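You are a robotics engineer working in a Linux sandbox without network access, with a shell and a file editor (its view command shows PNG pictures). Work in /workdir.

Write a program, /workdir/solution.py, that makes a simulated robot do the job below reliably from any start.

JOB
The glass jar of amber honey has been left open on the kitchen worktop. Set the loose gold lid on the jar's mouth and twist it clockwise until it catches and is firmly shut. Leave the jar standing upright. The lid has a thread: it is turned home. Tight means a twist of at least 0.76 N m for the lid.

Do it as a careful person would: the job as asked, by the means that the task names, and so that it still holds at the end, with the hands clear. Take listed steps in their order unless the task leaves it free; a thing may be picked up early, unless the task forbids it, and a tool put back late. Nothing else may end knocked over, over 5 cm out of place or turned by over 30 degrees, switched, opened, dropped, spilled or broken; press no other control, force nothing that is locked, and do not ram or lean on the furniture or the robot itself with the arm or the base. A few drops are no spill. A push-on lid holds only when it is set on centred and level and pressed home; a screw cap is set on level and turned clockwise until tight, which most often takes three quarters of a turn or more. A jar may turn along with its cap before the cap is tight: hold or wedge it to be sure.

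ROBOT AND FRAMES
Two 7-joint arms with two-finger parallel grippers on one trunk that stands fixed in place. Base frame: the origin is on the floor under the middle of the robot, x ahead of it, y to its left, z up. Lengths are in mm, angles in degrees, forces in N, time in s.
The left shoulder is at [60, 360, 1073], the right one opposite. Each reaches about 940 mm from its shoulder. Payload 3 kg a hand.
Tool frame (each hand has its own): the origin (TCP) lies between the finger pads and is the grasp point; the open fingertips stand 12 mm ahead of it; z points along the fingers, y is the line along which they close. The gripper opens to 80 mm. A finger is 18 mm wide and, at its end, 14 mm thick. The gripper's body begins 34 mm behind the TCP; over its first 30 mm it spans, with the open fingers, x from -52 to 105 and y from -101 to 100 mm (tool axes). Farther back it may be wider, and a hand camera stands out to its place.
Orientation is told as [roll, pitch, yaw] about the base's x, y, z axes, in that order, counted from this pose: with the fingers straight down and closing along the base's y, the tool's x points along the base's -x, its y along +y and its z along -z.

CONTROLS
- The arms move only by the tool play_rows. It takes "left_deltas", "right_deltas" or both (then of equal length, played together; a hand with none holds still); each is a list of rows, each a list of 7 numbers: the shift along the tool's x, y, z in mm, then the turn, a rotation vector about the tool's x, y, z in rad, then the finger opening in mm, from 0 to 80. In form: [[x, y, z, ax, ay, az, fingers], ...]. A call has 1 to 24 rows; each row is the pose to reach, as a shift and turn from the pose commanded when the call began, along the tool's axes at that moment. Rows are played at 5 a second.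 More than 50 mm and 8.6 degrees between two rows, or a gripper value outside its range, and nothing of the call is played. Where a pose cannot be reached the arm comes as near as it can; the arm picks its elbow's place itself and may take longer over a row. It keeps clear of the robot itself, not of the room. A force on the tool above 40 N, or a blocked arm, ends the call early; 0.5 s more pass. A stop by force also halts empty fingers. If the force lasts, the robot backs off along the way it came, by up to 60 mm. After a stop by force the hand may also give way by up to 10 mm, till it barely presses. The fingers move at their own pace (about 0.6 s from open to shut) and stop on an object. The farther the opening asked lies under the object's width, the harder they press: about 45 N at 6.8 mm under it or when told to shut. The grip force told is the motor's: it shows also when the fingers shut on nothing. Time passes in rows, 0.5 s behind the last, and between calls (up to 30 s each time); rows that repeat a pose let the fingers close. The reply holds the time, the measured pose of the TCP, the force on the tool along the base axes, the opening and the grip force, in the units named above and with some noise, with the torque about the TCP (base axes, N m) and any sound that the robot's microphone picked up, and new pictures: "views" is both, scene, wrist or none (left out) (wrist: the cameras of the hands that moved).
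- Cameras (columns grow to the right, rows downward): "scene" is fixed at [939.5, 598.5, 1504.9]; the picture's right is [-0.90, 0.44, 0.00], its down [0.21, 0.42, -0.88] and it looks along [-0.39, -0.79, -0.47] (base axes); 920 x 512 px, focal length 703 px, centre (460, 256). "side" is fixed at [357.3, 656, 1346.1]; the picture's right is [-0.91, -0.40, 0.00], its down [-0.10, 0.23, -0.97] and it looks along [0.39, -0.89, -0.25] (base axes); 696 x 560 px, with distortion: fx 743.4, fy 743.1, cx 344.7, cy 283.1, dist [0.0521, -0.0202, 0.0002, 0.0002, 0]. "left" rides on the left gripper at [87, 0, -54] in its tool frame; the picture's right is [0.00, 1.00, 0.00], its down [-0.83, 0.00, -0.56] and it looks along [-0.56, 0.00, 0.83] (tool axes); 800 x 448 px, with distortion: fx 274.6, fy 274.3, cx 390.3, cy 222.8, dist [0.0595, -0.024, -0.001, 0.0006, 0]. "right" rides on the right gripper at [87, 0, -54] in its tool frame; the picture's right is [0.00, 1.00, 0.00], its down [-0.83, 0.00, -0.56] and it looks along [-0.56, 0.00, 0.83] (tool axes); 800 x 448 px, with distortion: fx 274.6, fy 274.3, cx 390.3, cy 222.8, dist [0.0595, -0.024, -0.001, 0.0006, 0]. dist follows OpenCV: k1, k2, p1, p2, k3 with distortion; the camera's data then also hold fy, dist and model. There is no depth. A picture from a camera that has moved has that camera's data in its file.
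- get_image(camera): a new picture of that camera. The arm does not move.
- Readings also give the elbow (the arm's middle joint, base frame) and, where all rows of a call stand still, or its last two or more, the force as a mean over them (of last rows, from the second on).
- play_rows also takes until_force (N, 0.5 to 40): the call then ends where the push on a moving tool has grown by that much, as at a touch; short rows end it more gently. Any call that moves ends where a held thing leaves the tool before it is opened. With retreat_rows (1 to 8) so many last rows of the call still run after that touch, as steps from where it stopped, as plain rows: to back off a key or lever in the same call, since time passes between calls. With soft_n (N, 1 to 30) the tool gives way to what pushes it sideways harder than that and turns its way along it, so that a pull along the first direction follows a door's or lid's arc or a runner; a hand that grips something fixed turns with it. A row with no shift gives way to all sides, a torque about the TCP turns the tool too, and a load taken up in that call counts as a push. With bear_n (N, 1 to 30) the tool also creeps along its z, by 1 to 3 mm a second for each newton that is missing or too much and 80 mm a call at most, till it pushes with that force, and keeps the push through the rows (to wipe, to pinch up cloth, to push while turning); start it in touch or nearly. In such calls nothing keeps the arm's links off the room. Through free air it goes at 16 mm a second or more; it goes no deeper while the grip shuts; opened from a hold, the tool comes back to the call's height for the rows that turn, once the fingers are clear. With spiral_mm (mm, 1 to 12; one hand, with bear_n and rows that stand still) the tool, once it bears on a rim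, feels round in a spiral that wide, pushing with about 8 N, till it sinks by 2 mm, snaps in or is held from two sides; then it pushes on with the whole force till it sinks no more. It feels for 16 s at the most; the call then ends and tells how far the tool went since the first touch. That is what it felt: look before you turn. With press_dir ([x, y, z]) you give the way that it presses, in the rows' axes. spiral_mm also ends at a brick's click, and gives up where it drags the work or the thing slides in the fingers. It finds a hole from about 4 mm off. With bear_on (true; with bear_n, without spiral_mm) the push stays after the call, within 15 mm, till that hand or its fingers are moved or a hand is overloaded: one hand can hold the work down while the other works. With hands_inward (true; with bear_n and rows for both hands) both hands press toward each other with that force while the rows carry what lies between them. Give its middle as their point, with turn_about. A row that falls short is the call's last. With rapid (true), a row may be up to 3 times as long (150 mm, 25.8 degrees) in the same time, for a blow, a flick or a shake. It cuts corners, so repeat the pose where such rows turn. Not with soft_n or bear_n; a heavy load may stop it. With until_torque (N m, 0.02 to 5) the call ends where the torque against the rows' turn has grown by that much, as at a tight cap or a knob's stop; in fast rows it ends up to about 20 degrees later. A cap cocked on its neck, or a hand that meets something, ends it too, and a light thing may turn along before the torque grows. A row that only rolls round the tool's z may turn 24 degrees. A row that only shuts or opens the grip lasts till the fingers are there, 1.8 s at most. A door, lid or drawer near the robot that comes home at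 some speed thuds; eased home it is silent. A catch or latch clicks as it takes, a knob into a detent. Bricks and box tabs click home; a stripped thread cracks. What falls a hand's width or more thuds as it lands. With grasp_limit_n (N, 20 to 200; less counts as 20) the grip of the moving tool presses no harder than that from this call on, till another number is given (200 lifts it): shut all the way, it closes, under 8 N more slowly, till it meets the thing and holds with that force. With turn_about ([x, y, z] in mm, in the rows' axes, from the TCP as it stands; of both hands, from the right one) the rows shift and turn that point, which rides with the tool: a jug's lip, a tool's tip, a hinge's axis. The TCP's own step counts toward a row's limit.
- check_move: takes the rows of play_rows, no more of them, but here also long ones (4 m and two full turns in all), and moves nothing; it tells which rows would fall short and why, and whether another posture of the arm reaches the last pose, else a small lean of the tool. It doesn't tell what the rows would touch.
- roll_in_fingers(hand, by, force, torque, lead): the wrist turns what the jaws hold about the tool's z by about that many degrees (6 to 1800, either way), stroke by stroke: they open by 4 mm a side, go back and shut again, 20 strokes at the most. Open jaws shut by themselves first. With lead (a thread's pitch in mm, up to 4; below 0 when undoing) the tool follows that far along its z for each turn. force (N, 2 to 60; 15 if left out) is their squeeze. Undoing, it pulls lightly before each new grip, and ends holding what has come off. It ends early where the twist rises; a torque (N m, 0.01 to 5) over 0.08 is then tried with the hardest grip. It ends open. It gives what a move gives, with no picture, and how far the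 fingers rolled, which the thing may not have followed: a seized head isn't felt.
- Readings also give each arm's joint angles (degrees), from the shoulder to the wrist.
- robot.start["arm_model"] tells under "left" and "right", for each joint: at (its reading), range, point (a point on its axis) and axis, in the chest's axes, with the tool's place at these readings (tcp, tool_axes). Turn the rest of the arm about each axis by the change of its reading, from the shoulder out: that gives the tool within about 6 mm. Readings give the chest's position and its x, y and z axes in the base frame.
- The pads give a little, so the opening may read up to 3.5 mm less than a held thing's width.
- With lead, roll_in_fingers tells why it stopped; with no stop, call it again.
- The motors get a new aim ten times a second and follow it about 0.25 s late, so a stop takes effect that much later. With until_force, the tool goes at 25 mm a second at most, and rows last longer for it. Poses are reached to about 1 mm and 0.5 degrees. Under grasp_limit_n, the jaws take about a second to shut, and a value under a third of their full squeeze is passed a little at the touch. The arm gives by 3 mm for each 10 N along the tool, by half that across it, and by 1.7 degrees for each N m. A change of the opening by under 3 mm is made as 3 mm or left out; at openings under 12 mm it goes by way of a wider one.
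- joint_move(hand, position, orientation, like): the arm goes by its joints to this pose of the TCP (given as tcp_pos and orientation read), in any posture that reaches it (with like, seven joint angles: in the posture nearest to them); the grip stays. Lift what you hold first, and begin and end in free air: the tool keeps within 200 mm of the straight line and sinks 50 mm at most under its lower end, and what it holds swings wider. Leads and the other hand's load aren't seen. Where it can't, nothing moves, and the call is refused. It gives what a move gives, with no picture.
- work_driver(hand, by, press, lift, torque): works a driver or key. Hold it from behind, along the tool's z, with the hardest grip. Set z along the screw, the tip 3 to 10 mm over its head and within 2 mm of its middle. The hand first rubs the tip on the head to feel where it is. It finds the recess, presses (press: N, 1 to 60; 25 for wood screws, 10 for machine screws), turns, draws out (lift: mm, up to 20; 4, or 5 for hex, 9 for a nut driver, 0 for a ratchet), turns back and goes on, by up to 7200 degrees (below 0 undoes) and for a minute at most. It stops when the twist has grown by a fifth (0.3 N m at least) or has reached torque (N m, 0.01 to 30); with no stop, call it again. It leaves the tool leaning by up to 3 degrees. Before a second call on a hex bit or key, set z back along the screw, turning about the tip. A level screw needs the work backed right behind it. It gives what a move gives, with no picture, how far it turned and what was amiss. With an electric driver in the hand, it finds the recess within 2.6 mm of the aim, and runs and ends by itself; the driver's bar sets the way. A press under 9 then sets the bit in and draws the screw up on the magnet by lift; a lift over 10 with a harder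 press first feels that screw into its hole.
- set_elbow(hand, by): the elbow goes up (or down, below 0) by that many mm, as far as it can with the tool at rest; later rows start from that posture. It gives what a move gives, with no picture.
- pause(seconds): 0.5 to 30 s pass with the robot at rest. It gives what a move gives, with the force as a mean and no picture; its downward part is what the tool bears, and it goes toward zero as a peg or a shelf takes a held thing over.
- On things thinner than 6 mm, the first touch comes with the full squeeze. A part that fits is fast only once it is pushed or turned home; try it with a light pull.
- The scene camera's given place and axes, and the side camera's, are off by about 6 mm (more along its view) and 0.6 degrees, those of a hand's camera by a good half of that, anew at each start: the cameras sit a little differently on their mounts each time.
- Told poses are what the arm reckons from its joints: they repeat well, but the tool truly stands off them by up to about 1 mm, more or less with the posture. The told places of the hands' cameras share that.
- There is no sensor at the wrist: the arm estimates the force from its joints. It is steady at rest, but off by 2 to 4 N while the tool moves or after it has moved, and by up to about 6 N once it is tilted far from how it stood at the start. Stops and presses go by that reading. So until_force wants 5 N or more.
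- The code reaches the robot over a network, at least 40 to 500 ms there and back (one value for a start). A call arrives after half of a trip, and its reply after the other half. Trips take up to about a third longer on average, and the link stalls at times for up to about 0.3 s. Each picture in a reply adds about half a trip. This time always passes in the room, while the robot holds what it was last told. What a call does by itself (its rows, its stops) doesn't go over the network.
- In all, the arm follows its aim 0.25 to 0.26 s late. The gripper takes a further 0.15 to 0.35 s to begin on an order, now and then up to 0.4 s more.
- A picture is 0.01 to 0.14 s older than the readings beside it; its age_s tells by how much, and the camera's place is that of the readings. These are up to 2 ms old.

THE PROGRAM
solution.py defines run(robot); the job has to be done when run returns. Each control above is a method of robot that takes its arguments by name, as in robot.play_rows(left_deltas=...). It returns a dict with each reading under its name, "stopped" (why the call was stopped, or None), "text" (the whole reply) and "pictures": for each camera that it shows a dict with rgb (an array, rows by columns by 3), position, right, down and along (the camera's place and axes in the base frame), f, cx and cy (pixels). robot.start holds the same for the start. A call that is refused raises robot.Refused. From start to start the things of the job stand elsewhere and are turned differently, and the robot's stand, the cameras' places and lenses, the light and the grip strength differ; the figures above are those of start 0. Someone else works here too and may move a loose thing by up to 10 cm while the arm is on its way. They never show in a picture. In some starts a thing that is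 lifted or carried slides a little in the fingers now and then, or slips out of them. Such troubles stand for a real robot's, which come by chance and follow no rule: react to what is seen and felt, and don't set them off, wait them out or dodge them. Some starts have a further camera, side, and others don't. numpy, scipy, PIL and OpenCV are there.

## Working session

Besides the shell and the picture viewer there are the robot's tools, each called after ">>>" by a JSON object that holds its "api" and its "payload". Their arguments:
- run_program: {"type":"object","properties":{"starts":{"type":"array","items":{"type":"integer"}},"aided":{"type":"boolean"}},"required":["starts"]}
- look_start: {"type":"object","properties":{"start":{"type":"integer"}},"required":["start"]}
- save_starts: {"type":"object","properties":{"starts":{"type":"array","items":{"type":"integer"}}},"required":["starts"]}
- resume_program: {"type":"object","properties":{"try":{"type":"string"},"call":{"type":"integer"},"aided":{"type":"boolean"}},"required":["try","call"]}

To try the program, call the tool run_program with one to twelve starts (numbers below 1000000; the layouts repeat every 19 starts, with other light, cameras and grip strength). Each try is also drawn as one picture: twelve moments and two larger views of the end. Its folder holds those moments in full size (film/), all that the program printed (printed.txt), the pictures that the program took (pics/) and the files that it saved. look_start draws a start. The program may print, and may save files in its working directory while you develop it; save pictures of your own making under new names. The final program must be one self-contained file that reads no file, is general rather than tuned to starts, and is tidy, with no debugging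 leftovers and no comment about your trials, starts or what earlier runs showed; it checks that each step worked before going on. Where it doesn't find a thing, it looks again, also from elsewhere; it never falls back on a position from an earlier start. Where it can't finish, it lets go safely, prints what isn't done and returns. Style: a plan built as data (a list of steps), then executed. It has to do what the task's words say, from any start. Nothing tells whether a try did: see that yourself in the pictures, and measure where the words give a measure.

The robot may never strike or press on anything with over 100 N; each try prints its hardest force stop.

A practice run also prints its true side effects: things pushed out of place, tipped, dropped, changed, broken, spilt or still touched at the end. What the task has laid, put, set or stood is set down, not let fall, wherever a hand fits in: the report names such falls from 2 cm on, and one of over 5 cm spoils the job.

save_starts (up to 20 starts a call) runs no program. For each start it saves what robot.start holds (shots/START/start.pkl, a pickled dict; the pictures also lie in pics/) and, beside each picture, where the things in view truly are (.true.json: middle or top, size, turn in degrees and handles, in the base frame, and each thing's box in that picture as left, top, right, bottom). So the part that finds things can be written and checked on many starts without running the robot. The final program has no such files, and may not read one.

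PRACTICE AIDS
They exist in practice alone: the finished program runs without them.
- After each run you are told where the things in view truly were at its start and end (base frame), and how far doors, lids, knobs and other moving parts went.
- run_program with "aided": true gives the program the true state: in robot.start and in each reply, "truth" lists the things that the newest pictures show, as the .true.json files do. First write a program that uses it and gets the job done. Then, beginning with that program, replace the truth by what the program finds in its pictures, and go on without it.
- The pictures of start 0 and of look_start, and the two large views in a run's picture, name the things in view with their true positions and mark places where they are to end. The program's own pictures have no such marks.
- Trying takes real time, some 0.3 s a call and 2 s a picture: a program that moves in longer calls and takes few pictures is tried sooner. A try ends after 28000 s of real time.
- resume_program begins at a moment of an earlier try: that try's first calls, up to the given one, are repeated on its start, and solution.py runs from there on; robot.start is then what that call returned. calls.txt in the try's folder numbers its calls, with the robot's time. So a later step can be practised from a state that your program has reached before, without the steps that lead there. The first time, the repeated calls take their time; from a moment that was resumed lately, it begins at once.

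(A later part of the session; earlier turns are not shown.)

```bash
cd /workdir; ls; ls dev; ls runs | tail -20; cat runs/022_start10/trace.txt | cut -c1-260 | head -150
```

```text
__pycache__
dev
m_left.png
m_right.png
m_scene.png
m_side.png
pics
runs
shots
solution.py
start0
summ.py
a.png
b.png
build.sh
cache
camutil.py
devutil.py
e1.py
e2.py
e3.py
e4.py
e5.py
e6.py
e7.py
kin.py
lay.py
lib.py
lib0.py
mont.py
moved.py
p_fit.py
p_head.py
p_job.py
p_plan.py
p_robot.py
p_robot0.py
p_room.py
p_trace.py
p_view.py
show.sh
sumry.py
t1.py
t10.py
t11.py
t12.py
t13.py
t14.py
t15.py
t16.py
t17.py
t18.py
t19.py
t2.py
t20.py
t21.py
t22.py
t23.py
t24.py
t25.py
t3.py
t4.py
t5.py
t6.py
t7.py
t8.py
t9.py
x_carry.py
x_fault.py
x_lid.py
x_tight.py
xbuild.sh
020_start100
020_start101
020_start102
020_start103
020_start104
020_start105
020_start106
020_start107
020_start108
020_start109
020_start110
020_start111
021_start1
021_start10
021_start18
021_start5
021_start6
021_start7
021_start9
022_start10
== take the hands clear
== survey the worktop
     2.3 left  [ 500.   170.1 1249.5    0.1    9.8] err [ 0.   0.1 -0.5  0.1 -0.2] F [-0.1 -0.2 -0.6] Tz -0.02 0.17 w 80.1 0.1 E [  27  359 1398] J [ 16 -20   7 116  -2  75  24] 
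     2.3 right [ 499.4 -170.2 1249.8   -0.2    9.9] err [-0.6 -0.2 -0.2 -0.2 -0.1] F [ 0.2  1.4 -0.8] Tz -0.02 0.17 w 80.1 0.0 E [  22 -351 1397] J [ 11 -21  11 116   0  75  22] 
     7.8 left  [ 700.2  199.4 1212.1  -85.1    0.2] err [ 0.2 -0.6  1.3 -0.1  0.2] F [-0.5  0.1  0.2] Tz 0.25 0.0 w 80.1 0.0 E [ 241  315 1341] J [ 14  20   0  71   0  89 -71] 
     7.8 right [ 700.8 -199.5 1211.1   85.1    0. ] err [0.8 0.5 0.3 0.1 0. ] F [-0.2  0.2 -0.5] Tz 0.25 0.0 w 80.1 0.0 E [ 243 -320 1341] J [ 10  20   5  71  -2  89 -70] 
    12.6 left  [ 810.2  149.8 1206.1 -194.9  -35.2] err [ 0.2 -0.2  0.3  0.1 -0.2] F [-0.5 -1.7  0.3] Tz 0.15 0.02 w 80.1 0.0 E [ 254  328 1334] J [   3   23   16   81  -10   42 -174] 
    12.6 right [ 810.  -149.9 1206.1  195.1  -35. ] err [ 0.   0.1  0.3  0.1 -0. ] F [-1.3 -0.5  1. ] Tz 0.15 0.02 w 80.1 0.0 E [ 257 -334 1333] J [  -1   23   21   81  -13   42 -173] 
    18.9 left  [ 608.5  235.2 1186.2  -43.    13.8] err [ 38.5 -14.8  10.4 -18.   -6.2] F [ 0.2 -0.3 -0.3] Tz -0.02 0.03 w 80.1 0.0 E [ 102  352 1397] J [ 11  -7   0 113   8  63 -36] 
    18.9 right [ 608.6 -235.3 1185.9   42.9   14. ] err [38.6 14.7 10.1 17.9 -6. ] F [ 0.6 -0.2  0.6] Tz -0.02 0.03 w 80.1 0.1 E [ 101 -350 1397] J [  7  -7   4 113   9  62 -36] 
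    20.4 left  [ 570.5  250.5 1175.7  -25.1   20.3] err [ 0.5  0.5 -0.1 -0.1  0.3] F [-0.6 -1.9  1.6] Tz 0.24 0.23 w 80.1 0.1 E [  42  365 1399] J [ 12 -18  -1 129   6  50 -17] 
    20.4 right [ 569.7 -250.  1176.3   25.2   20.3] err [-0.3  0.   0.5  0.2  0.3] F [ 0.1 -1.1  1.4] Tz 0.24 0.23 w 80.1 0.1 E [  39 -354 1399] J [  5 -18   6 129   9  50 -19] 
survey 909.2589827659548 575.0 {'left': array([ 1.8, -0.5,  2.8,  0. , -0.2,  0.1]), 'right': array([ 4.4,  2.5, -2.6, -0.5,  0.1,  0.4])}
== find the jar and the lid
  SEE find jar [758.1 -52.3 909.3] sure 0.61 err [ 1.1 -0.3 -0.7] tilt 0 yaw 19.0 jaryaw 19.0 axis [0. 0.] rel 
  SEE find lid [787.5  37.8 909.3] sure 0.9 err [ 1.5 -2.2 -0.7] tilt 0 yaw 90.0 jaryaw 19.0 axis [0. 0.] rel 
== choose where to work
layout Layout(lid_carry=None, jar_carry=Carry(hand='right', grip=array([ 728.1,  -92.3, 1004.3,    0. ,    0. ]), route=[array([ 0.,  0., 18.]), array([-26.5,  -3.8,  18. ]), array([-53.1,  -7.7,  18. ])]), hold=array([ 674.6, -104.9,  960. ,  -95. ,  -82. ]),
== bring the lid within reach of the left hand
== bring the jar within reach of both hands
    34.2 right [ 728.4  -92.3 1082.9   -0.    -0.3] err [ 0.3  0.  -1.4 -0.  -0.3] F [-0.6  0.6  0. ] Tz 0.23 -0.01 w 80.1 0.0 E [ 293 -293 1292] J [11 34 16 70 -9 78 26] 
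  SEE see jar [759.  -51.7 909.3] sure 0.75 err [ 2.   0.3 -0.7] tilt 0 yaw 19.0 jaryaw 19.0 axis [0. 0.] rel [30.9 40.6  0. ]
Could not bring the jar within reach of both hands: the jar is not where it should be
== take the hands clear
    35.4 right [ 728.2  -92.3 1083.2   -0.    -0.3] err [-0.2  0.   0.3  0.   0. ] F [-0.7  0.6  0.2] Tz 0.22 -0.01 w 80.1 0.0 E [ 293 -293 1292] J [11 34 16 70 -9 78 26] 
    38.8 right [ 574.9 -249.5 1179.2   24.9   19.9] err [-0.1  0.5 -0.1 -0.1 -0.1] F [-1.5  0.2  0.8] Tz -0.05 0.21 w 80.1 0.0 E [  45 -354 1399] J [  5 -17   5 127   8  51 -19] 
== survey the worktop
    41.0 left  [ 499.4  170.1 1250.7   -0.1   10.2] err [-0.6  0.1  0.7 -0.1  0.2] F [ 0.5 -0.2  0.6] Tz 0.06 -0.06 w 80.1 0.1 E [  21  349 1397] J [ 10 -21  12 116   0  75  22] 
    41.0 right [ 499.8 -169.7 1250.6   -0.1   10. ] err [-0.2  0.3  0.6 -0.1  0. ] F [-0.7  0.5 -1.6] Tz 0.06 -0.06 w 80.1 0.0 E [  17 -337 1396] J [  3 -21  18 116   3  75  20] 
    46.0 left  [ 698.4  235.1 1209.5  -85.1    0.3] err [ 0.4  0.1 -1.6 -0.1  0.3] F [-0.5  0.5  0.2] Tz 0.16 0.05 w 80.1 0.0 E [ 234  330 1348] J [  8  18   4  74  -1  88 -74] 
    46.0 right [ 698.5 -234.6 1210.7   85.2    0.3] err [ 0.5  0.4 -0.4  0.2  0.3] F [-0.7  1.3 -1. ] Tz 0.16 0.05 w 80.1 0.1 E [ 235 -336 1348] J [  3  18  10  74  -3  88 -72] 
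    50.8 left  [ 775.2  150.  1206.2 -194.8  -35.1] err [ 0.2  0.   0.1  0.2 -0.1] F [-1.8 -2.4  0.9] Tz 0.17 0.21 w 80.1 0.0 E [ 222  334 1355] J [   0   16   19   91  -10   39 -173] 
    50.8 right [ 774.9 -150.2 1206.4  194.9  -35.2] err [-0.1 -0.2  0.3 -0.1 -0.2] F [-0.8 -0.4  1.4] Tz 0.17 0.21 w 80.1 0.0 E [ 224 -340 1355] J [  -5   16   25   91  -13   39 -171] 
    56.8 left  [ 607.1  245.8 1186.8  -43.    13.9] err [ 39.1  -4.2  10.7 -18.   -6.1] F [ 0.9  0.3 -0.2] Tz 0.08 0.18 w 80.1 0.0 E [  98  351 1397] J [  6  -8   4 114   9  63 -37] 
    56.8 right [ 607.1 -245.4 1187.3   42.9   14. ] err [39.1  4.6 11.2 17.9 -6. ] F [ 0.7 -0.7  0.7] Tz 0.08 0.18 w 80.1 0.1 E [  97 -347 1397] J [  1  -8   8 114  10  63 -37] 
    58.2 left  [ 567.3  250.2 1176.4  -25.1   20.1] err [-0.7  0.2  0.3 -0.1  0.1] F [ 0.1 -1.2  0.9] Tz 0.1 0.14 w 80.1 0.1 E [  37  353 1399] J [  4 -18   6 129   9  50 -19] 
    58.2 right [ 567.6 -250.2 1175.5   25.2   20. ] err [-0.4 -0.2 -0.6  0.2  0. ] F [-0.9  0.  -0.6] Tz 0.1 0.14 w 80.1 0.0 E [  37 -345 1398] J [  0 -18  10 129  11  51 -21] 
survey 909.6064802274781 575.0 {'left': array([ 1.8, -0.3,  2.6,  0. , -0.2,  0.1]), 'right': array([ 4.4,  2.6, -2.8, -0.5,  0.1,  0.4])}
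== find the jar and the lid
  SEE find jar [757.8 -52.5 909.6] sure 0.61 err [ 0.8 -0.5 -0.4] tilt 0 yaw 19.0 jaryaw 19.0 axis [0. 0.] rel 
  SEE find lid [789.4  38.2 909.6] sure 0.89 err [ 3.4 -1.8 -0.4] tilt 0 yaw 90.0 jaryaw 19.0 axis [0. 0.] rel 
== choose where to work
layout Layout(lid_carry=None, jar_carry=Carry(hand='right', grip=array([ 757.8,  -52.5, 1006. ,    0. ,   10. ]), route=[array([ 0.,  0., 18.]), array([-41.4, -23.7,  18. ]), array([-82.8, -47.5,  18. ])]), hold=array([ 674.6, -104.9,  960.3,  -95. ,  -82. ]),
== bring the lid within reach of the left hand
== bring the jar within reach of both hands
    71.5 right [ 744.6  -52.2 1083.7   -0.2   10. ] err [ 0.7  0.3 -1.1 -0.2  0. ] F [-0.3  0.2  2.2] Tz 0.09 0.22 w 80.1 0.1 E [ 294 -291 1291] J [  9  34  24  72 -20  68  34] 
  SEE see jar [758.5 -52.2 909.6] sure 0.73 err [ 1.5 -0.2 -0.4] tilt 0 yaw 19.0 jaryaw 19.0 axis [0. 0.] rel [0.7 0.3 0. ]
    76.5 right [ 758.4  -52.1 1006.8   -0.    10. ] err [-0.1  0.1  0.8 -0.   0. ] F [-0.6  0.   0.7] Tz 0.15 0.11 w 80.1 0.1 E [ 312 -288 1267] J [  9  40  22  75 -21  60  35] 
    78.0 right [ 758.2  -51.7 1006.3   -0.1    9.8] err [-0.2  0.4 -0.5 -0.  -0.2] F [-0.7  0.4 -0.1] Tz 0.14 0.14 w 52.3 35.8 E [ 313 -289 1267] J [  9  40  22  75 -21  60  35] 
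    81.1 right [ 675.  -101.4 1023.4   -0.    10.2] err [ 0.  -1.4 -0.6 -0.   0.2] F [-0.3  1.7 -4.2] Tz 0.14 0.01 w 52.3 35.8 E [ 237 -321 1345] J [  2  20  24 104 -16  50  33] 
    82.8 right [ 675.4  -99.8 1006.4   -0.1   10. ] err [ 0.4  0.2  0.4 -0.1  0. ] F [-0.9  0.5 -1.4] Tz 0.11 0.13 w 52.3 35.6 E [ 244 -319 1340] J [  2  21  24 104 -17  49  34] 
    84.2 right [ 675.5  -99.9 1006.6    0.     9.8] err [ 0.1 -0.1  0.2  0.1 -0.2] F [-0.7  0.6  0.9] Tz 0.12 0.1 w 80.1 0.0 E [ 244 -320 1340] J [  2  21  24 104 -16  48  34] 
    87.0 right [ 574.3 -250.8 1178.7   25.    19.9] err [-0.7 -0.8 -0.9  0.  -0.1] F [0.6 1.4 0.3] Tz 0.11 -0.01 w 80.1 0.1 E [  42 -341 1399] J [ -3 -18  12 127  12  51 -21] 
== hold the jar
    92.7 right [ 606.  -183.5 1156.3  -95.   -82.2] err [-61.7   0.4  46.7   0.   -0.2] F [-0.6  2.   0.6] Tz -0.01 0.14 w 80.1 0.1 E [ 154 -365 1386] J [-14   2  12 123  85  83  55] 
    93.9 right [ 668.1 -183.7 1109.3  -94.8  -82. ] err [ 0.4  0.2 -0.3  0.2 -0. ] F [-1.3  1.9  1.9] Tz 0.15 0.12 w 80.1 0.0 E [ 224 -379 1355] J [-13  16  12 111  83  80  54] 
  SEE see jar [ 674.3 -101.7  909.6] sure 0.79 err [ 0.3 -1.7 -0.4] tilt 0 yaw 18.0 jaryaw 18.0 axis [0. 0.] rel [-0.7 -1.7  0. ]
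    95.9 right [ 667.8 -184.3  971.8  -94.9  -81.9] err [ 0.1 -0.4  0.4  0.1  0.1] F [-1.   0.5  2.5] Tz 0.11 0.05 w 80.1 0.0 E [ 284 -391 1308] J [-12  30  12 111  84  77  40] 
  SEE see jar [ 675.4 -100.9  909.6] sure 0.64 err [ 1.4 -0.9 -0.4] tilt 0 yaw 18.0 jaryaw 18.0 axis [0. 0.] rel [ 0.4 -0.9  0. ]
   100.3 right [ 673.4 -120.1  962.8  -94.9  -81.9] err [-0.2  0.6  0.4  0.1  0.1] F [0.  0.7 1.5] Tz 0.12 0.18 w 80.1 0.1 E [ 296 -370 1299] J [ -8  32  15 109  87  71  40] 
  SEE see jar's [ 674.8 -101.2  909.6] sure 0.96 err [ 0.8 -1.2 -0.4] tilt 0 yaw 18.0 jaryaw 18.0 axis [0. 0.] rel [-0.6 -0.2  0. ]
   102.1 right [ 674.7 -106.3  960.3  -95.4  -81.9] err [ 0.3 -0.2 -0.  -0.4  0.1] F [-1.9  0.9  1.7] Tz 0.1 -0.06 w 80.1 0.2 E [ 298 -366 1297] J [ -7  32  16 109  89  70  40] 
   103.9 right [ 674.5 -106.2  960.4  -95.4  -81.9] err [-0.2  0.1  0.1  0.  -0. ] F [-1.5  1.2  1.9] Tz 0.1 -0.1 w 68.9 35.9 E [ 298 -366 1297] J [ -7  32  16 109  89  70  40] 
  SEE see jar's [ 675.9 -101.7  909.7] sure 0.95 err [ 0.9 -1.7 -0.3] tilt 0 yaw 18.0 jaryaw 18.0 axis [0. 0.] rel [ 1.1 -0.5  0.1]
== bring the lid over the jar
   107.5 left  [ 739.6   63.2 1001.7    0.    22.1] err [ 0.2 -0.   0.4  0.   0.1] F [-0.4 -1.1  0.1] Tz 0.14 -0.11 w 80.1 0.1 E [ 280  301 1307] J [  8  30  20  94 -29  40  43] 
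  SEE see lid [785.8  40.7 909.6] sure 0.84 err [-0.2  0.7 -0.4] tilt 0 yaw 90.0 jaryaw 18.0 axis [0. 0.] rel [109.8 142.4  -0.1]
Could not bring the lid over the jar: the lid has been moved
== take the hands clear
   108.6 left  [ 739.7   63.5 1001.5    0.    21.8] err [ 0.1  0.3 -0.2  0.  -0.3] F [ 0.7 -1.  -0.1] Tz 0.04 -0.12 w 80.1 0.1 E [ 280  300 1306] J [  8  30  20  94 -29  40  43] 
   111.7 left  [ 573.5  250.5 1178.   -24.8   20.4] err [-1.5  0.5 -1.6  0.2  0.4] F [-0.8 -1.9  0.6] Tz 0.26 0.0 w 80.1 0.1 E [  43  354 1399] J [  5 -18   5 128   9  50 -19] 
   113.1 right [ 674.3 -106.3  960.4  -95.4  -81.9] err [ 0.   0.   0.  -0.1  0. ] F [-1.   1.   1.4] Tz 0.1 -0.02 w 80.1 0.1 E [ 298 -366 1297] J [ -7  32  16 109  89  70  40] 
   118.6 right [ 577.1 -228.1 1179.6  -16.4  -16.1] err [  2.1  21.9  -0.  -41.4 -36.1] F [-0.9  2.7 -0.4] Tz 0.17 0.21 w 80.1 0.1 E [ 165 -345 1382] J [-6  4 18 95  6 95 28] 
   121.1 right [ 574.2 -250.2 1179.9   24.6   20.2] err [-0.8 -0.2  0.3 -0.4  0.2] F [-1.1  0.5  1.1] Tz 0.11 -0.09 w 80.1 0.0 E [  40 -339 1398] J [ -4 -18  14 127  12  51 -21] 
== survey the worktop
   123.3 left  [ 499.7  170.5 1250.4   -0.1    9.9] err [-0.3  0.5  0.4 -0.1 -0.1] F [-1.  -0.4  1.4] Tz 0.14 0.02 w 80.1 0.2 E [  18  338 1396] J [  4 -21  18 116   3  75  20] 
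   123.3 right [ 499.5 -170.1 1250.2    0.    10.2] err [-0.5 -0.1  0.2  0.   0.2] F [-0.7 -0.2 -0.5] Tz 0.14 0.02 w 80.1 0.1 E [  10 -319 1393] J [ -6 -23  25 116   7  75  17] 
   128.4 left  [ 700.3  269.7 1209.9  -85.     0.2] err [ 0.3 -0.3 -1.  -0.   0.2] F [-1.3  0.6  0.4] Tz 0.16 -0.04 w 80.1 0.1 E [ 231  344 1351] J [  2  17   8  75  -2  88 -76] 
   128.4 right [ 700.5 -269.8 1209.5   85.    -0.3] err [ 0.5  0.2 -1.4 -0.  -0.3] F [-1.4  1.1 -0.2] Tz 0.16 -0.04 w 80.1 0.1 E [ 233 -352 1350] J [ -6  18  17  75  -5  88 -74] 
   133.2 left  [ 740.1  149.8 1206.6 -195.   -35.2] err [ 0.1 -0.2  0.7  0.  -0.2] F [-0.3 -1.5  1.6] Tz 0.18 0.28 w 80.1 0.0 E [ 190  336 1372] J [  -2   10   21  100   -9   36 -172] 
   133.2 right [ 740.1 -150.2 1207.2  195.   -35.1] err [ 0.1 -0.2  1.3  0.  -0.1] F [-1.5 -0.4  0.2] Tz 0.18 0.28 w 80.1 0.0 E [ 192 -343 1371] J [ -11   10   30  100  -10   36 -171] 
   139.2 left  [ 609.2  256.3 1186.1  -43.    13.8] err [ 39.2   6.3  10.2 -18.   -6.2] F [-0.5  0.8 -0.1] Tz -0.11 -0.08 w 80.1 0.0 E [  99  349 1397] J [  0  -8   7 113  10  63 -39] 
   139.2 right [ 609.2 -255.9 1186.1   42.7   13.8] err [39.2 -5.9 10.2 17.7 -6.2] F [ 0.5  0.9 -0.4] Tz -0.11 -0.08 w 80.1 0.1 E [  98 -344 1397] J [ -7  -8  14 114  11  63 -39] 
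   140.7 left  [ 569.8  250.  1176.3  -24.9   20.2] err [-0.2  0.   0.4  0.1  0.2] F [ 0.3 -0.8  0.1] Tz 0.02 -0.06 w 80.1 0.0 E [  38  345 1399] J [  0 -18  10 128  11  50 -20] 
   140.7 right [ 569.3 -249.9 1175.8   25.3   20.1] err [-0.7  0.1 -0.1  0.3  0.1] F [-0.4 -0.3  1. ] Tz 0.02 -0.06 w 80.1 0.0 E [  35 -328 1397] J [-10 -19  19 128  15  51 -24] 
survey 909.6521397947603 575.0 {'left': array([ 1.9, -0.3,  2.5, -0. , -0.2,  0.2]), 'right': array([ 4.5,  2.6, -2.8, -0.5,  0. ,  0.4])}
== find the jar and the lid
  SEE find jar [ 675.  -101.2  909.7] sure 0.69 err [ 0.  -1.2 -0.3] tilt 0 yaw 18.0 jaryaw 18.0 axis [0. 0.] rel 
  SEE find lid [790.1  39.3 909.7] sure 0.89 err [ 4.1 -0.7 -0.3] tilt 0 yaw 90.0 jaryaw 18.0 axis [0. 0.] rel 
== choose where to work
layout Layout(lid_carry=None, jar_carry=None, hold=array([ 674.6, -106.2,  960.3,  -95. ,  -82. ]), pick=array([790.1,  39.3, 927.1,   0. ,  22. ]))
== bring the lid within reach of the left hand
== bring the jar within reach of both hands
== hold the jar
   156.6 right [ 606.7 -185.2 1156.2  -95.   -81.9] err [-61.   -0.1  46.5   0.    0.1] F [-1.1  1.4  1.3] Tz 0.23 -0.03 w 80.1 0.1 E [ 154 -367 1386] J [-22   2  20 123  84  82  56] 
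   157.9 right [ 667.5 -184.6 1109.6  -94.9  -82.3] err [-0.2  0.5 -0.1  0.1 -0.3] F [-1.1  0.7  2.4] Tz 0.06 0.0 w 80.1 0.1 E [ 223 -389 1354] J [-20  16  20 112  82  78  54] 
  SEE see jar [ 674.9 -102.   909.7] sure 0.81 err [-0.1 -2.  -0.3] tilt 0 yaw 18.0 jaryaw 18.0 axis [0. 0.] rel [-0.1 -0.8  0. ]
   TEXT ['the right forearm leant on something, up to 18 N']
   159.9 right [ 667.5 -185.6  984.3  -95.3  -81.8] err [-0.2 -0.5 12.8 -0.3  0.2] F [-0.4  2.   2.2] Tz 0.1 -0.05 w 80.1 0.0 E [ 277 -408 1312] J [-20  29  21 112  81  74  42] stopped in row 5 (right hand): the arm was blocked; the commanded pose is now the m
Could not hold the jar: the move was stopped: stopped in row 5 (right hand): the arm was blocked; the commanded pose is now the measured one
== take the hands clear
   TEXT ['the right forearm leant on something, up to 4 N']
   160.8 right [ 667.5 -185.6  984.3  -95.3  -81.8] err [ 0.  0.  0. -0.  0.] F [-0.4  1.9  2.2] Tz 0.1 -0.05 w 80.1 0.1 E [ 277 -408 1312] J [-20  29  21 112  81  74  42] 
   TEXT ['the right forearm leant on something, up to 5 N']
   166.2 right [ 575.7 -231.2 1179.8  -11.3  -11.2] err [  0.7  18.8   0.1 -36.3 -31.2] F [-1.4  1.3 -0.7] Tz -0.03 0.03 w 80.1 0.1 E [ 148 -344 1387] J [-14   1  26  99   4  90  24] 
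   168.5 right [ 574.9 -249.9 1180.1   24.5   20.3] err [-0.1  0.1  0.4 -0.5  0.3] F [-0.9  1.  -0.4] Tz 0.12 0.03 w 80.1 0.2 E [  40 -327 1397] J [-12 -18  20 127  15  52 -23] 
== survey the worktop
   170.7 left  [ 499.3  170.  1250.1    0.1   10.3] err [-0.7  0.   0.1  0.1  0.3] F [-0.3  0.1 -0.3] Tz 0.06 -0.03 w 80.1 0.0 E [  12  327 1394] J [ -2 -22  22 116   5  75  18] 
   170.7 right [ 499.1 -169.6 1249.5    0.3   10.2] err [-0.9  0.4 -0.5  0.3  0.2] F [-1.1  0.7 -1.5] Tz 0.06 -0.03 w 80.1 0.1 E [   5 -303 1390] J [-14 -24  31 116  10  75  14] 
   176.0 left  [ 698.3  199.7 1209.9  -85.2    0.1] err [ 0.3 -0.3 -1.3 -0.2  0.1] F [-0.4  1.  -0.4] Tz 0.14 -0.05 w 80.1 0.0 E [ 245  333 1341] J [  0  21  18  71  -6  89 -68] 
   176.0 right [ 698.5 -200.3 1210.2   85.    -0.1] err [ 0.5 -0.3 -1.  -0.  -0.1] F [-1.3  0.7 -0.5] Tz 0.14 -0.05 w 80.1 0.0 E [ 249 -345 1339] J [ -8  22  29  71 -10  90 -65] 
   180.8 left  [ 810.3  149.8 1205.9 -194.9  -35.1] err [ 0.3 -0.2 -0.3  0.1 -0.1] F [-1.4 -1.8  0.3] Tz 0.1 0.17 w 80.1 0.2 E [ 263  351 1329] J [ -10   25   33   81  -21   43 -168] 
   180.8 right [ 810.1 -150.3 1205.7  195.1  -34.9] err [ 0.1 -0.3 -0.5  0.1  0.1] F [-1.6 -0.2  0. ] Tz 0.1 0.17 w 80.1 0.0 E [ 272 -372 1321] J [ -20   29   46   80  -30   46 -164] 
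   187.0 left  [ 606.3  235.6 1187.2  -42.9   13.8] err [ 38.3 -14.4  11.  -17.9  -6.2] F [-0.2 -0.5  0.2] Tz 0.14 0.09 w 80.1 0.0 E [  98  343 1397] J [ -4  -8  14 113  10  63 -37] 
   187.0 right [ 606.3 -234.3 1187.4   42.8   13.9] err [38.3 15.7 11.2 17.8 -6.1] F [-0.6  0.3  0.8] Tz 0.14 0.09 w 80.1 0.0 E [  96 -334 1397] J [-15  -8  25 113  12  63 -38] 
   188.4 left  [ 568.6  249.3 1175.9  -24.9   20.1] err [ 0.6 -0.7 -0.3  0.1  0.1] F [ 0.3 -1.1  1.5] Tz 0.18 0.08 w 80.1 0.0 E [  36  337 1398] J [ -5 -19  15 128  13  51 -22] 
   188.4 right [ 567.9 -250.3 1176.    24.9   20. ] err [-0.1 -0.3 -0.2 -0.1  0. ] F [-0.6 -0.3  1. ] Tz 0.18 0.08 w 80.1 0.0 E [  33 -311 1395] J [-19 -20  27 128  19  52 -26] 
survey 909.6204691585854 575.0 {'left': array([ 1.9, -0.4,  2.6, -0. , -0.2,  0.1]), 'right': array([ 4.5,  2.7, -2.8, -0.5,  0.1,  0.4])}
== find the jar and the lid
  SEE find jar [ 675.1 -101.1  909.6] sure 0.73 err [ 0.1 -1.1 -0.4] tilt 0 yaw 18.0 jaryaw 18.0 axis [0. 0.] rel 
  SEE find lid [789.1  38.6 909.6] sure 0.91 err [ 3.1 -1.4 -0.4] tilt 0 yaw 90.0 jaryaw 18.0 axis [0. 0.] rel 
== choose where to work
layout Layout(lid_carry=None, jar_carry=None, hold=array([ 674.7, -106. ,  960.3,  -95. ,  -82. ]), pick=array([789.1,  38.6, 927.1, -15. ,  22. ]))
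== bring the lid within reach of the left hand
== bring the jar within reach of both hands
== hold the jar
   204.8 right [ 606.6 -185.2 1156.3  -94.9  -82. ] err [-61.2  -0.3  46.7   0.1  -0. ] F [-0.9  2.   0.8] Tz 0.36 0.03 w 80.1 0.0 E [ 154 -369 1385] J [-31   3  30 122  84  82  56] 
   206.1 right [ 667.4 -184.1 1109.2  -94.8  -81.9] err [-0.4  0.8 -0.4  0.2  0.1] F [-0.6  2.4  1.8] Tz 0.22 0.1 w 80.1 0.1 E [ 224 -407 1352] J [-32  18  34 112  79  75  54] 
  SEE see jar [ 675.  -101.9  909.6] sure 0.79 err [-0.  -1.9 -0.4] tilt 0 yaw 18.0 jaryaw 18.0 axis [0. 0.] rel [-0.2 -0.8  0. ]
   TEXT ['the right forearm leant on something, up to 16 N']
   208.2 right [ 667.1 -183.3 1099.5  -95.   -81.9] err [ -0.7   1.6 128.   -0.    0.1] F [-1.1  1.5  1.8] Tz 0.19 0.14 w 80.1 0.0 E [ 227 -400 1351] J [-26  18  28 112  80  76  53] stopped in row 2 (right hand): the arm was blocked (forearm on something outsi
Could not hold the jar: the move was stopped: stopped in row 2 (right hand): the arm was blocked (forearm on something outside); the commanded pose is now the measured one
== take the hands clear
   209.1 right [ 667.  -183.  1099.7  -95.   -81.9] err [-0.1  0.3  0.2  0.   0. ] F [-0.8  1.8  1.5] Tz 0.18 0.16 w 80.1 0.0 E [ 227 -400 1351] J [-26  18  28 112  80  76  53] 
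   TEXT ['the right wrist leant on something, up to 23 N']
   210.9 right [ 578.7 -247.5 1176.   -94.8  -81.3] err [   3.7    2.5   -3.6 -119.8 -101.3] F [-0.7  2.7  1.6] Tz 0.18 0.19 w 80.1 0.1 E [ 127 -366 1393] J [-34  -3  23 125  80  91  57] stopped in row 6 (right hand): the arm was blocked; the commanded pose is
Could not take the hands clear: the move was stopped: stopped in row 6 (right hand): the arm was blocked; the commanded pose is now the measured one
== take the hands clear
   211.8 right [ 578.4 -247.7 1176.9  -94.8  -81.3] err [-0.3 -0.2  0.9  0.  -0. ] F [-0.9  1.9  1.3] Tz 0.19 0.14 w 80.1 0.0 E [ 127 -366 1393] J [-34  -3  23 125  80  91  57] 
   TEXT ['the right wrist leant on something, up to 41 N']
   213.0 right [ 573.  -246.7 1179.1  -92.5  -79.7] err [  -2.     3.3   -0.5 -117.5  -99.7] F [-1.1  0.3  0.7] Tz 0.15 0.11 w 80.1 0.1 E [ 127 -366 1393] J [-34  -3  23 124  78  92  58] stopped in row 3 (right hand): the arm was blocked; the commanded pose is
Could not take the hands clear: the move was stopped: stopped in row 3 (right hand): the arm was blocked; the commanded pose is now the measured one
== take the hands clear
   TEXT ['the right wrist leant on something, up to 5 N']
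   213.9 right [ 573.  -246.7 1179.1  -92.5  -79.7] err [0. 0. 0. 0. 0.] F [-1.1  0.3  0.7] Tz 0.15 0.11 w 80.1 0.1 E [ 127 -366 1393] J [-34  -3  23 124  78  92  58] 
   TEXT ['the right wrist leant on something, up to 17 N']
   214.9 right [ 573.8 -246.9 1179.1  -92.4  -79.7] err [  -1.2    3.1   -0.5 -117.4  -99.7] F [-1.6  0.6  1.2] Tz 0.12 0.03 w 80.1 0.1 E [ 128 -367 1392] J [-34  -3  23 124  78  92  58] stopped in row 2 (right hand): the arm was blocked; the commanded pose is
Could not take the hands clear: the move was stopped: stopped in row 2 (right hand): the arm was blocked; the commanded pose is now the measured one
== take the hands clear
   215.8 right [ 573.7 -246.9 1179.1  -92.4  -79.7] err [-0.1  0.   0.   0.   0. ] F [-1.7  0.7  1.2] Tz 0.11 0.03 w 80.1 0.1 E [ 128 -367 1392] J [-34  -3  23 124  78  92  58] 
```

```bash
cd /workdir/dev; cat p_head.py p_robot.py p_job.py
```

```text
import contextlib
import itertools
from collections import Counter, namedtuple

import cv2
import numpy as np
from scipy import ndimage
from scipy.spatial.transform import Rotation

UP = np.array([0.0, 0.0, 1.0])
FINGERS_DOWN = np.diag([-1.0, 1.0, -1.0])
SIDE = {"left": 1, "right": -1}
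OPEN, AJAR, SHUT = 80.0, 72.0, 0.0
LEVEL, UPRIGHT, FREE = np.eye(6)[:2], np.eye(6)[:3], np.eye(6)[:5]

RIM_HEIGHT = 96.0           # of the jar's mouth over its foot
SEAT_DEPTH = 7.5            # how far the lid sinks over the mouth before its thread takes
SEAT = (RIM_HEIGHT - SEAT_DEPTH) * UP
TIGHT = 0.76                # N m
TWIST_SURE, TWIST_AIM = TIGHT + 0.22, TIGHT + 0.4   # the arms read a twist only roughly
NECK_GRIP, BODY_GRIP, LID_GRIP = 53.0, 68.5, 58.5   # widths that the fingers read
STAND_OFF = 80.0            # how far back from a grip a hand stops to look
TWIST_TILT = 22.0           # keeps the twisting hand off the holding hand's camera
STROKE = (45.0, -25.0)      # yaws of the twisting hand against the holding hand


class Setback(Exception):
    """A step did not work out."""


def check(condition, complaint):
    if not condition:
        raise Setback(complaint)


def unit(vectors):
    return vectors / np.linalg.norm(vectors, axis=-1, keepdims=True)


def turn(vector):
    """Rotation matrix of a rotation vector (rad)."""
    return cv2.Rodrigues(np.asarray(vector, float))[0]


def attitude(pose):
    """Tool axes of poses (x, y, z, yaw, tilt).

    At yaw 0 the camera is on the robot's side of the hand; a tilt above 0 lowers the camera.
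    """
    angles = pose[..., 3:].reshape(-1, 2) * [1, -1]
    return Rotation.from_euler("ZY", angles, degrees=True).as_matrix().reshape(*pose.shape[:-1], 3, 3) @ FINGERS_DOWN


def pose_at(place, yaw, tilt):
    return np.array([*place, yaw, tilt], float)


def shifted(pose, shift):
    moved = pose.copy()
    moved[..., :3] += shift
    return moved


def backed(pose, distance):
    """The pose that lies this far back along the fingers."""
    return shifted(pose, -distance * attitude(pose)[..., 2])


def through(start, waypoints, step=40.0, angle=7.0):
    """Evenly spaced poses along straight lines from just after start through the waypoints."""
    path = []
    for a, b in zip([start, *waypoints], waypoints):
        count = max(1, np.linalg.norm((b - a)[:3]) / step, np.linalg.norm((b - a)[3:]) / angle)
        path += list(np.linspace(a, b, int(np.ceil(count)) + 1)[1:])
    return path


class Hands:
    """Both arms, with their latest readings."""

    def __init__(self, robot):
        self.robot, self.state = robot, dict(robot.start)
        self.opening = {hand: OPEN for hand in SIDE}

    def read(self, hand, name):
        return np.array(self.state[f"{hand}_{name}"], float)

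    def axes(self, hand):
        return Rotation.from_euler("xyz", self.read(hand, "orientation"), degrees=True).as_matrix() @ FINGERS_DOWN

    def pose(self, hand):
        _, closing, fingers = self.axes(hand).T
        lowest = -180 - 45 * SIDE[hand]
        yaw = (np.degrees(np.arctan2(-closing[0], closing[1])) - lowest) % 360 + lowest
        tilt = np.degrees(np.arctan2(np.cross(closing, UP) @ fingers, -fingers[2]))
        return pose_at(self.read(hand, "tcp_pos"), yaw, tilt)

    def rows(self, hand, path):
        place, axes = self.read(hand, "tcp_pos"), self.axes(hand)
        return [np.r_[(pose[:3] - place) @ axes, Rotation.from_matrix(axes.T @ attitude(pose)).as_rotvec(),
                      self.opening[hand]].tolist() for pose in path]

    def reaches(self, hand, waypoints):
        rows = self.rows(hand, through(self.pose(hand), waypoints, 1000, 60))
        return "every row is in reach" in self.robot.check_move(**{hand + "_deltas": rows})["text"]

    def play(self, paths, **options):
        """Play a path for one hand or for each. Returns why it was stopped, or None."""
        count = max(map(len, paths.values()))
        for first in range(0, count, 24):
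            marks = range(first, min(first + 24, count))
            rows = {hand + "_deltas": self.rows(hand, [path[min(k, len(path) - 1)] for k in marks])
                    for hand, path in paths.items()}
            self.state.update(self.robot.play_rows(**rows, views="none", **options))
            trace(self, paths, options)  #dbg
            if self.state["stopped"]:
                break
        return self.state["stopped"]

    def travel(self, step=40.0, **waypoints):
        """Move through free air."""
        for ways in (waypoints, {hand: way[-1:] for hand, way in waypoints.items()}):
            stop = self.play({hand: through(self.pose(hand), way, step) + [way[-1]] for hand, way in ways.items()})
            check(not stop, f"the move was stopped: {stop}")
            miss = max(np.abs(self.pose(hand) - way[-1]).max() for hand, way in ways.items())
            if not 6 < miss < 30:
                break
        check(miss <= 6, "a hand fell short of its goal")

    def feel(self, hand, goal, force):
        """Move gently toward a pose. Returns why it was stopped, as at a touch, or None."""
        return self.play({hand: through(self.pose(hand), [goal], 4.0)}, until_force=force)

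    def press(self, hand, path, force, **options):
        """Play a path while pressing down. Returns why it was stopped, or None."""
        return self.play({hand: path}, bear_n=force, press_dir=(-UP @ self.axes(hand)).tolist(), **options)

    def set_fingers(self, hand, opening):
        """Open or shut the fingers. Returns the width at which they came to rest."""
        self.opening[hand] = opening
        self.play({hand: [self.pose(hand)]})
        return self.read(hand, "gripper_width")

    def holds(self, hand):
        return self.opening[hand] == SHUT and self.read(hand, "gripper_width") > 45

    def twist(self, rest=0.0):
        """The twist about the vertical between the two hands, but for an offset of the readings."""
        if rest:
            self.state.update(self.robot.pause(seconds=rest))
        return (self.read("left", "ft_torque")[2] - self.read("right", "ft_torque")[2]) / 2

    def picture(self, hand):
        return self.robot.get_image(camera=hand)["pictures"][hand]


class Job:
    """What is known of the scene, and the steps of the job. The right hand holds the jar, the left the lid."""

    def __init__(self, robot):
        self.hands = Hands(robot)
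        self.mounts = {hand: np.zeros(6) for hand in SIDE}
        self.views, self.looked_from = [], {}
        self.top = self.layout = None
        self.jar = self.lid = None      # their feet
        self.surveys, self.best_twist = 0, 0.0

    # Looking

    def view(self, hand):
        return View(hand, self.hands.picture(hand), self.mounts[hand])

    def look_from(self, *way):
        """Move both hands alike, each on its own side, and take their pictures."""
        self.hands.travel(**{hand: [np.array(pose) * [1, side, 1, side, 1] for pose in way]
                             for hand, side in SIDE.items()})
        return [self.view(hand) for hand in SIDE]

    def see(self, hand, shape, foot, moves, span):
        """Measure, in a new picture, a thing that should be within `span` of a place."""
        view = self.view(hand)
        view.set_white(self.top.white[hand])
        seen = fit([view], shape, foot, moves, span)
        note(self, 'see', view, shape, seen)  #dbg
        check(seen.share > shape.enough and np.linalg.norm(seen.foot - foot) < span,
              f"the {shape.name} is not where it should be")
        return seen

    def lid_is_on(self):
        return self.lid[2] > self.top.z + RIM_HEIGHT / 2

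    def lid_sits(self, depth, lean=4):
        """Measure the lid on the jar: has it sunk this far over the mouth, leaning by less than `lean`?"""
        self.lid, axis, _ = self.see("right", LID, self.jar + SEAT, FREE, 15)
        return self.lid[2] < self.jar[2] + RIM_HEIGHT - depth and axis[2] > np.cos(np.radians(lean))

    def measure_mouth(self):
        if self.lid_is_on():
            self.jar = np.r_[self.see("right", LID, self.jar + SEAT, FREE, 15).foot[:2], self.top.z]
        else:
            self.jar = self.see("right", RIM, self.jar, UPRIGHT, 9).foot

    # Handling

    def close_in(self, hand, shape, foot, grip):
        """Bring a hand before a thing and look at it from there. Returns how far off the thing stands.

        A hand that comes down beside the thing looks from above first.
        """
        gate, above, look, _ = self.top.way_in(hand, grip)
        self.looked_from[hand] = look
        for way in ([gate, above], [look]) if from_side(grip) else ([gate, above, look],):
            self.hands.travel(**{hand: way})
            off = self.see(hand, shape, foot, LEVEL, 48).foot - foot
            check(np.linalg.norm(off) < 15, f"the {shape.name} has been moved")
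        return off

    def move_in(self, hand, pose):
        check(not self.hands.feel(hand, pose, 10), "the fingers met something on their way in")

    def grip(self, hand, width):
        check(abs(self.hands.set_fingers(hand, SHUT) - width) < 3.5, "the fingers did not shut on it")

    def carry_lid(self, waypoints, step):
        before = self.hands.pose("left")
        self.hands.travel(step, left=waypoints)
        self.lid = self.lid + (self.hands.pose("left") - before)[:3]

    def centre_lid(self):
        """Bring the held lid level just over the mouth, as the holding hand's camera sees both."""
        goal = self.jar + (RIM_HEIGHT + 3) * UP
        for gain in (1.0, 0.8, 0.6, 0.5, 0.5):
            self.lid, axis, _ = self.see("right", LID, self.lid, FREE, 12)
            pose, miss = self.hands.pose("left"), goal - self.lid
            lean = np.degrees(np.arcsin(np.cross(UP, axis) @ attitude(pose)[:, 1]))
            right_by = np.clip(pose[4] + lean, TWIST_TILT - 7, TWIST_TILT + 15) - pose[4]
            if np.linalg.norm(miss[:2]) < 0.5 and abs(miss[2]) < 1.5 and abs(right_by) < 2:
                return
            self.carry_lid([pose + [*gain * miss, 0, right_by * (abs(right_by) > 2)]], 4)

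    def lower(self, hand):
        """Lower what a hand holds until it stands."""
        pose = self.hands.pose(hand)
        self.hands.feel(hand, shifted(pose, (self.top.z + 19 - pose[2]) * UP), 7)

    def bring(self, carry, shape, foot, width):
        """Carry a thing low over the worktop and set it down. Returns where it then stands."""
        hand, grip, route = carry
        off = self.close_in(hand, shape, foot, grip)
        self.move_in(hand, shifted(grip, off))
        self.grip(hand, width)
        self.hands.travel(12, **{hand: [shifted(grip, shift) for shift in (off + route[0], *route[1:])]})
        self.hands.feel(hand, shifted(grip, route[-1] - CARRY), 7)
        self.release(hand)
        return foot + route[-1] - CARRY

    def release(self, hand):
        """Open a hand and take it out the way it went in, up and back to its parked pose."""
        self.hands.set_fingers(hand, OPEN)
        pose = self.hands.pose(hand)
        way = self.top.way_in(hand, pose)[:1]
        if pose[2] < self.top.z + 190:
            ahead = (pose - self.looked_from[hand])[:3] @ attitude(pose)[:, 2] if from_side(pose) else STAND_OFF
            way = self.top.way_in(hand, backed(pose, np.clip(ahead, 0, STAND_OFF) - STAND_OFF))[2::-1]
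        self.hands.travel(**{hand: way + [self.top.parked(hand)]})
        del self.looked_from[hand]

    def stroke(self):
        """Turn the opened left hand back over the lid. Returns the pose in which its next stroke ends."""
        start, end = (twist_grip(self.jar, self.layout.hold[3] + angle) for angle in STROKE)
        self.hands.travel(left=[start])
        return end

    # Steps

    def clear_hands(self):
        for hand in [hand for hand in SIDE if hand in self.looked_from]:
            if self.hands.holds(hand) and not from_side(self.hands.pose(hand)):
                self.lower(hand)
            self.release(hand)

    def survey(self):
        """Pictures from the front, from the sides and from above; each new survey looks from other places."""
        aside = 35 * (self.surveys % 3)
        self.surveys += 1
        first = [self.view(hand) for hand in SIDE]
        pair = self.look_from((500, 170, 1250, 0, 10))
        z, _ = calibrate(pair, rough_height(*pair))
        edge = first_broad(MAP_X, bare_worktop(pair, z)[0], 150)
        sides = (min(edge + 130, 730), 200 + aside, z + 305, -85, 0)
        above = (min(edge + 250, 810) - aside, 150, z + 300, -195, -35)
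        self.views = (first + pair + self.look_from(sides) + self.look_from(above)
                      + self.look_from(sides, (edge, 250, z + 270, -25, 20)))
        z, self.mounts = calibrate(self.views, z)
        self.top = Worktop(self.views, z)
        log('survey', z, self.top.edge, self.mounts)  #dbg

    def find_things(self):
        for view in self.views:
            view.set_white(self.top.white[view.hand])
        self.jar = search(self.views, JAR, "amber", self.top.z, self.top.area)
        self.lid = search(self.views, LID, "gold", self.top.z, self.top.area, [self.jar + SEAT])
        self.top.leave_out([self.jar, self.lid])

    def choose_layout(self):
        if self.layout and self.lid_is_on():
            yaw = self.layout.hold[3]
            self.layout = Layout(None, None, side_grip(self.jar, yaw), perch_grip(self.lid, yaw))
            return
        for margin in MARGINS:
            self.top.margin = margin
            for layout in itertools.islice(layouts(self.top, self.jar, self.lid), 30):
                log('layout', layout)  #dbg
                moves = [Carry("right", layout.hold, []), Carry("left", layout.pick, []), *filter(None, layout[:2])]
                if all(self.hands.reaches(hand, self.top.way_in(hand, grip) + [shifted(grip, s) for s in route])
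                       for hand, grip, route in moves):
                    self.layout = layout
                    return
        raise Setback("there is no room to work on the jar")

    def bring_lid(self):
        if self.layout.lid_carry:
            self.lid = self.bring(self.layout.lid_carry, LID, self.lid, LID_GRIP)

    def bring_jar(self):
        if self.layout.jar_carry:
            self.jar = self.bring(self.layout.jar_carry, JAR, self.jar, NECK_GRIP)

    def hold_jar(self):
        yaw = self.layout.hold[3]
        self.jar = self.jar + self.close_in("right", JAR, self.jar, self.layout.hold)
        self.move_in("right", backed(side_grip(self.jar, yaw), 15))
        self.measure_mouth()
        self.move_in("right", side_grip(self.jar, yaw))
        self.grip("right", BODY_GRIP)
        self.measure_mouth()

    def pick_lid(self):
        pick = self.layout.pick
        off = self.close_in("left", LID, self.lid, pick)
        self.lid = self.lid + off
        self.move_in("left", shifted(pick, off))
        if not self.lid_is_on():
            self.grip("left", LID_GRIP)
            self.carry_lid(way_across(self.hands.pose("left"), self.jar, self.layout.hold), 25)

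    def set_lid(self):
        """Lower the lid over the mouth. Where it stays on the rim, lift it and try again, feeling round."""
        if not self.hands.holds("left"):
            if self.lid_sits(SEAT_DEPTH - 2):
                return
            self.hands.travel(10, left=[perch_grip(self.lid, self.layout.hold[3])])
            self.grip("left", LID_GRIP)
        for feel_round in (False, False, True, True):
            if self.lid[2] < self.jar[2] + RIM_HEIGHT + 2:
                self.carry_lid([shifted(self.hands.pose("left"), (self.jar[2] + RIM_HEIGHT + 5 - self.lid[2]) * UP)], 4)
            self.centre_lid()
            self.hands.feel("left", shifted(self.hands.pose("left"), -(SEAT_DEPTH + 8) * UP), 6)
            if feel_round and not self.lid_sits(3, lean=15):
                self.hands.press("left", [self.hands.pose("left")] * 2, 8, spiral_mm=5)
            if self.lid_sits(3, lean=15):
                return

    def check_seat(self):
        check(self.hands.holds("right"), "the jar is not held")
        if self.hands.holds("left"):
            self.lower("left")
        self.hands.set_fingers("left", AJAR)
        check(self.lid_sits(SEAT_DEPTH - 2), "the lid does not sit level over the mouth")

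    def turn_home(self):
        for _ in range(10):
            end = self.stroke()
            self.grip("left", LID_GRIP)
            caught = self.hands.press("left", through(self.hands.pose("left"), [end], angle=4.0), 6, until_torque=0.4)
            self.hands.set_fingers("left", AJAR)
            if caught:
                return
        raise Setback("the lid turns without catching")

    def tighten(self):
        """Turn in small steps, reading the twist at rest against that of the open hand before and after."""
        for _ in range(3):
            end = self.stroke()
            slack, peak = self.hands.twist(rest=1.5), 0.0
            self.grip("left", LID_GRIP)
            for pose in through(self.hands.pose("left"), [end], angle=2.5):
                check(not self.hands.play({"left": [pose] * 4}), "the turn was stopped")
                twist = self.hands.twist() - slack
                peak = max(peak, twist)
                log('twist', round(twist, 2))  #dbg
                slipping = peak > TWIST_SURE and twist < peak - 0.15
                if twist > TWIST_AIM or slipping:
                    break
            self.hands.set_fingers("left", AJAR)
            self.best_twist = max(self.best_twist, peak + (slack - self.hands.twist(rest=1.5)) / 2)
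            log('released', round(peak, 2), round(self.best_twist, 2))  #dbg
            if self.best_twist > TWIST_SURE:
                break
        check(self.best_twist > TIGHT + 0.1, f"the lid took a twist of only {self.best_twist:.2f} N m")
        check(self.lid_sits(SEAT_DEPTH + 1.5), "the lid has jammed before it is home")

    def check_jar(self):
        views = [self.view(hand) for hand in SIDE]
        for view in views:
            view.set_white(self.top.white[view.hand])
        seen = fit(views, LID, self.lid, UPRIGHT, 15)
        note(self, 'done', views[0], LID, seen)  #dbg
        check(seen.share > LID.enough and abs(seen.foot[2] - self.lid[2]) < 12, "it is not seen where it was left")


# After a setback the work goes on with the step `fallback`.
Step = namedtuple("Step", "name action fallback")
START, SET, SEE_SEAT, LET_GO = ("take the hands clear", "set the lid on the mouth", "see that the lid sits level",
                            "let go of the jar")
PLAN = [
    Step(START, Job.clear_hands, START),
    Step("survey the worktop", Job.survey, START),
    Step("find the jar and the lid", Job.find_things, START),
    Step("choose where to work", Job.choose_layout, START),
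    Step("bring the lid within reach of the left hand", Job.bring_lid, START),
    Step("bring the jar within reach of both hands", Job.bring_jar, START),
    Step("hold the jar", Job.hold_jar, START),
    Step("bring the lid over the jar", Job.pick_lid, START),
    Step(SET, Job.set_lid, START),
    Step(SEE_SEAT, Job.check_seat, SET),
    Step("turn the lid until it catches", Job.turn_home, SEE_SEAT),
    Step("tighten the lid", Job.tighten, SEE_SEAT),
    Step(LET_GO, Job.clear_hands, LET_GO),
    Step("see that the shut jar stands", Job.check_jar, None),
]
TRIES = 6


def run(robot):
    robot = Spy(robot)  #dbg
    job, names = Job(robot), [step.name for step in PLAN]
    setbacks, at = Counter(), 0
    while at < len(PLAN):
        step = PLAN[at]
        log('== ' + step.name)  #dbg
        try:
            step.action(job)
            at += 1
        except (Setback, robot.Refused) as trouble:
            print(f"Could not {step.name}: {trouble}.")
            log(f"Could not {step.name}: {trouble}")  #dbg
            setbacks[step.name] += 1
            if not step.fallback or setbacks[step.name] == TRIES:
                with contextlib.suppress(Setback, robot.Refused):
                    job.clear_hands()
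                print("Not done: " + "; ".join(names[at:]) + ".")
                return
            at = names.index(step.fallback)
    print(f"The jar stands upright, and its lid is shut with a twist of {job.best_twist:.2f} N m.")
```

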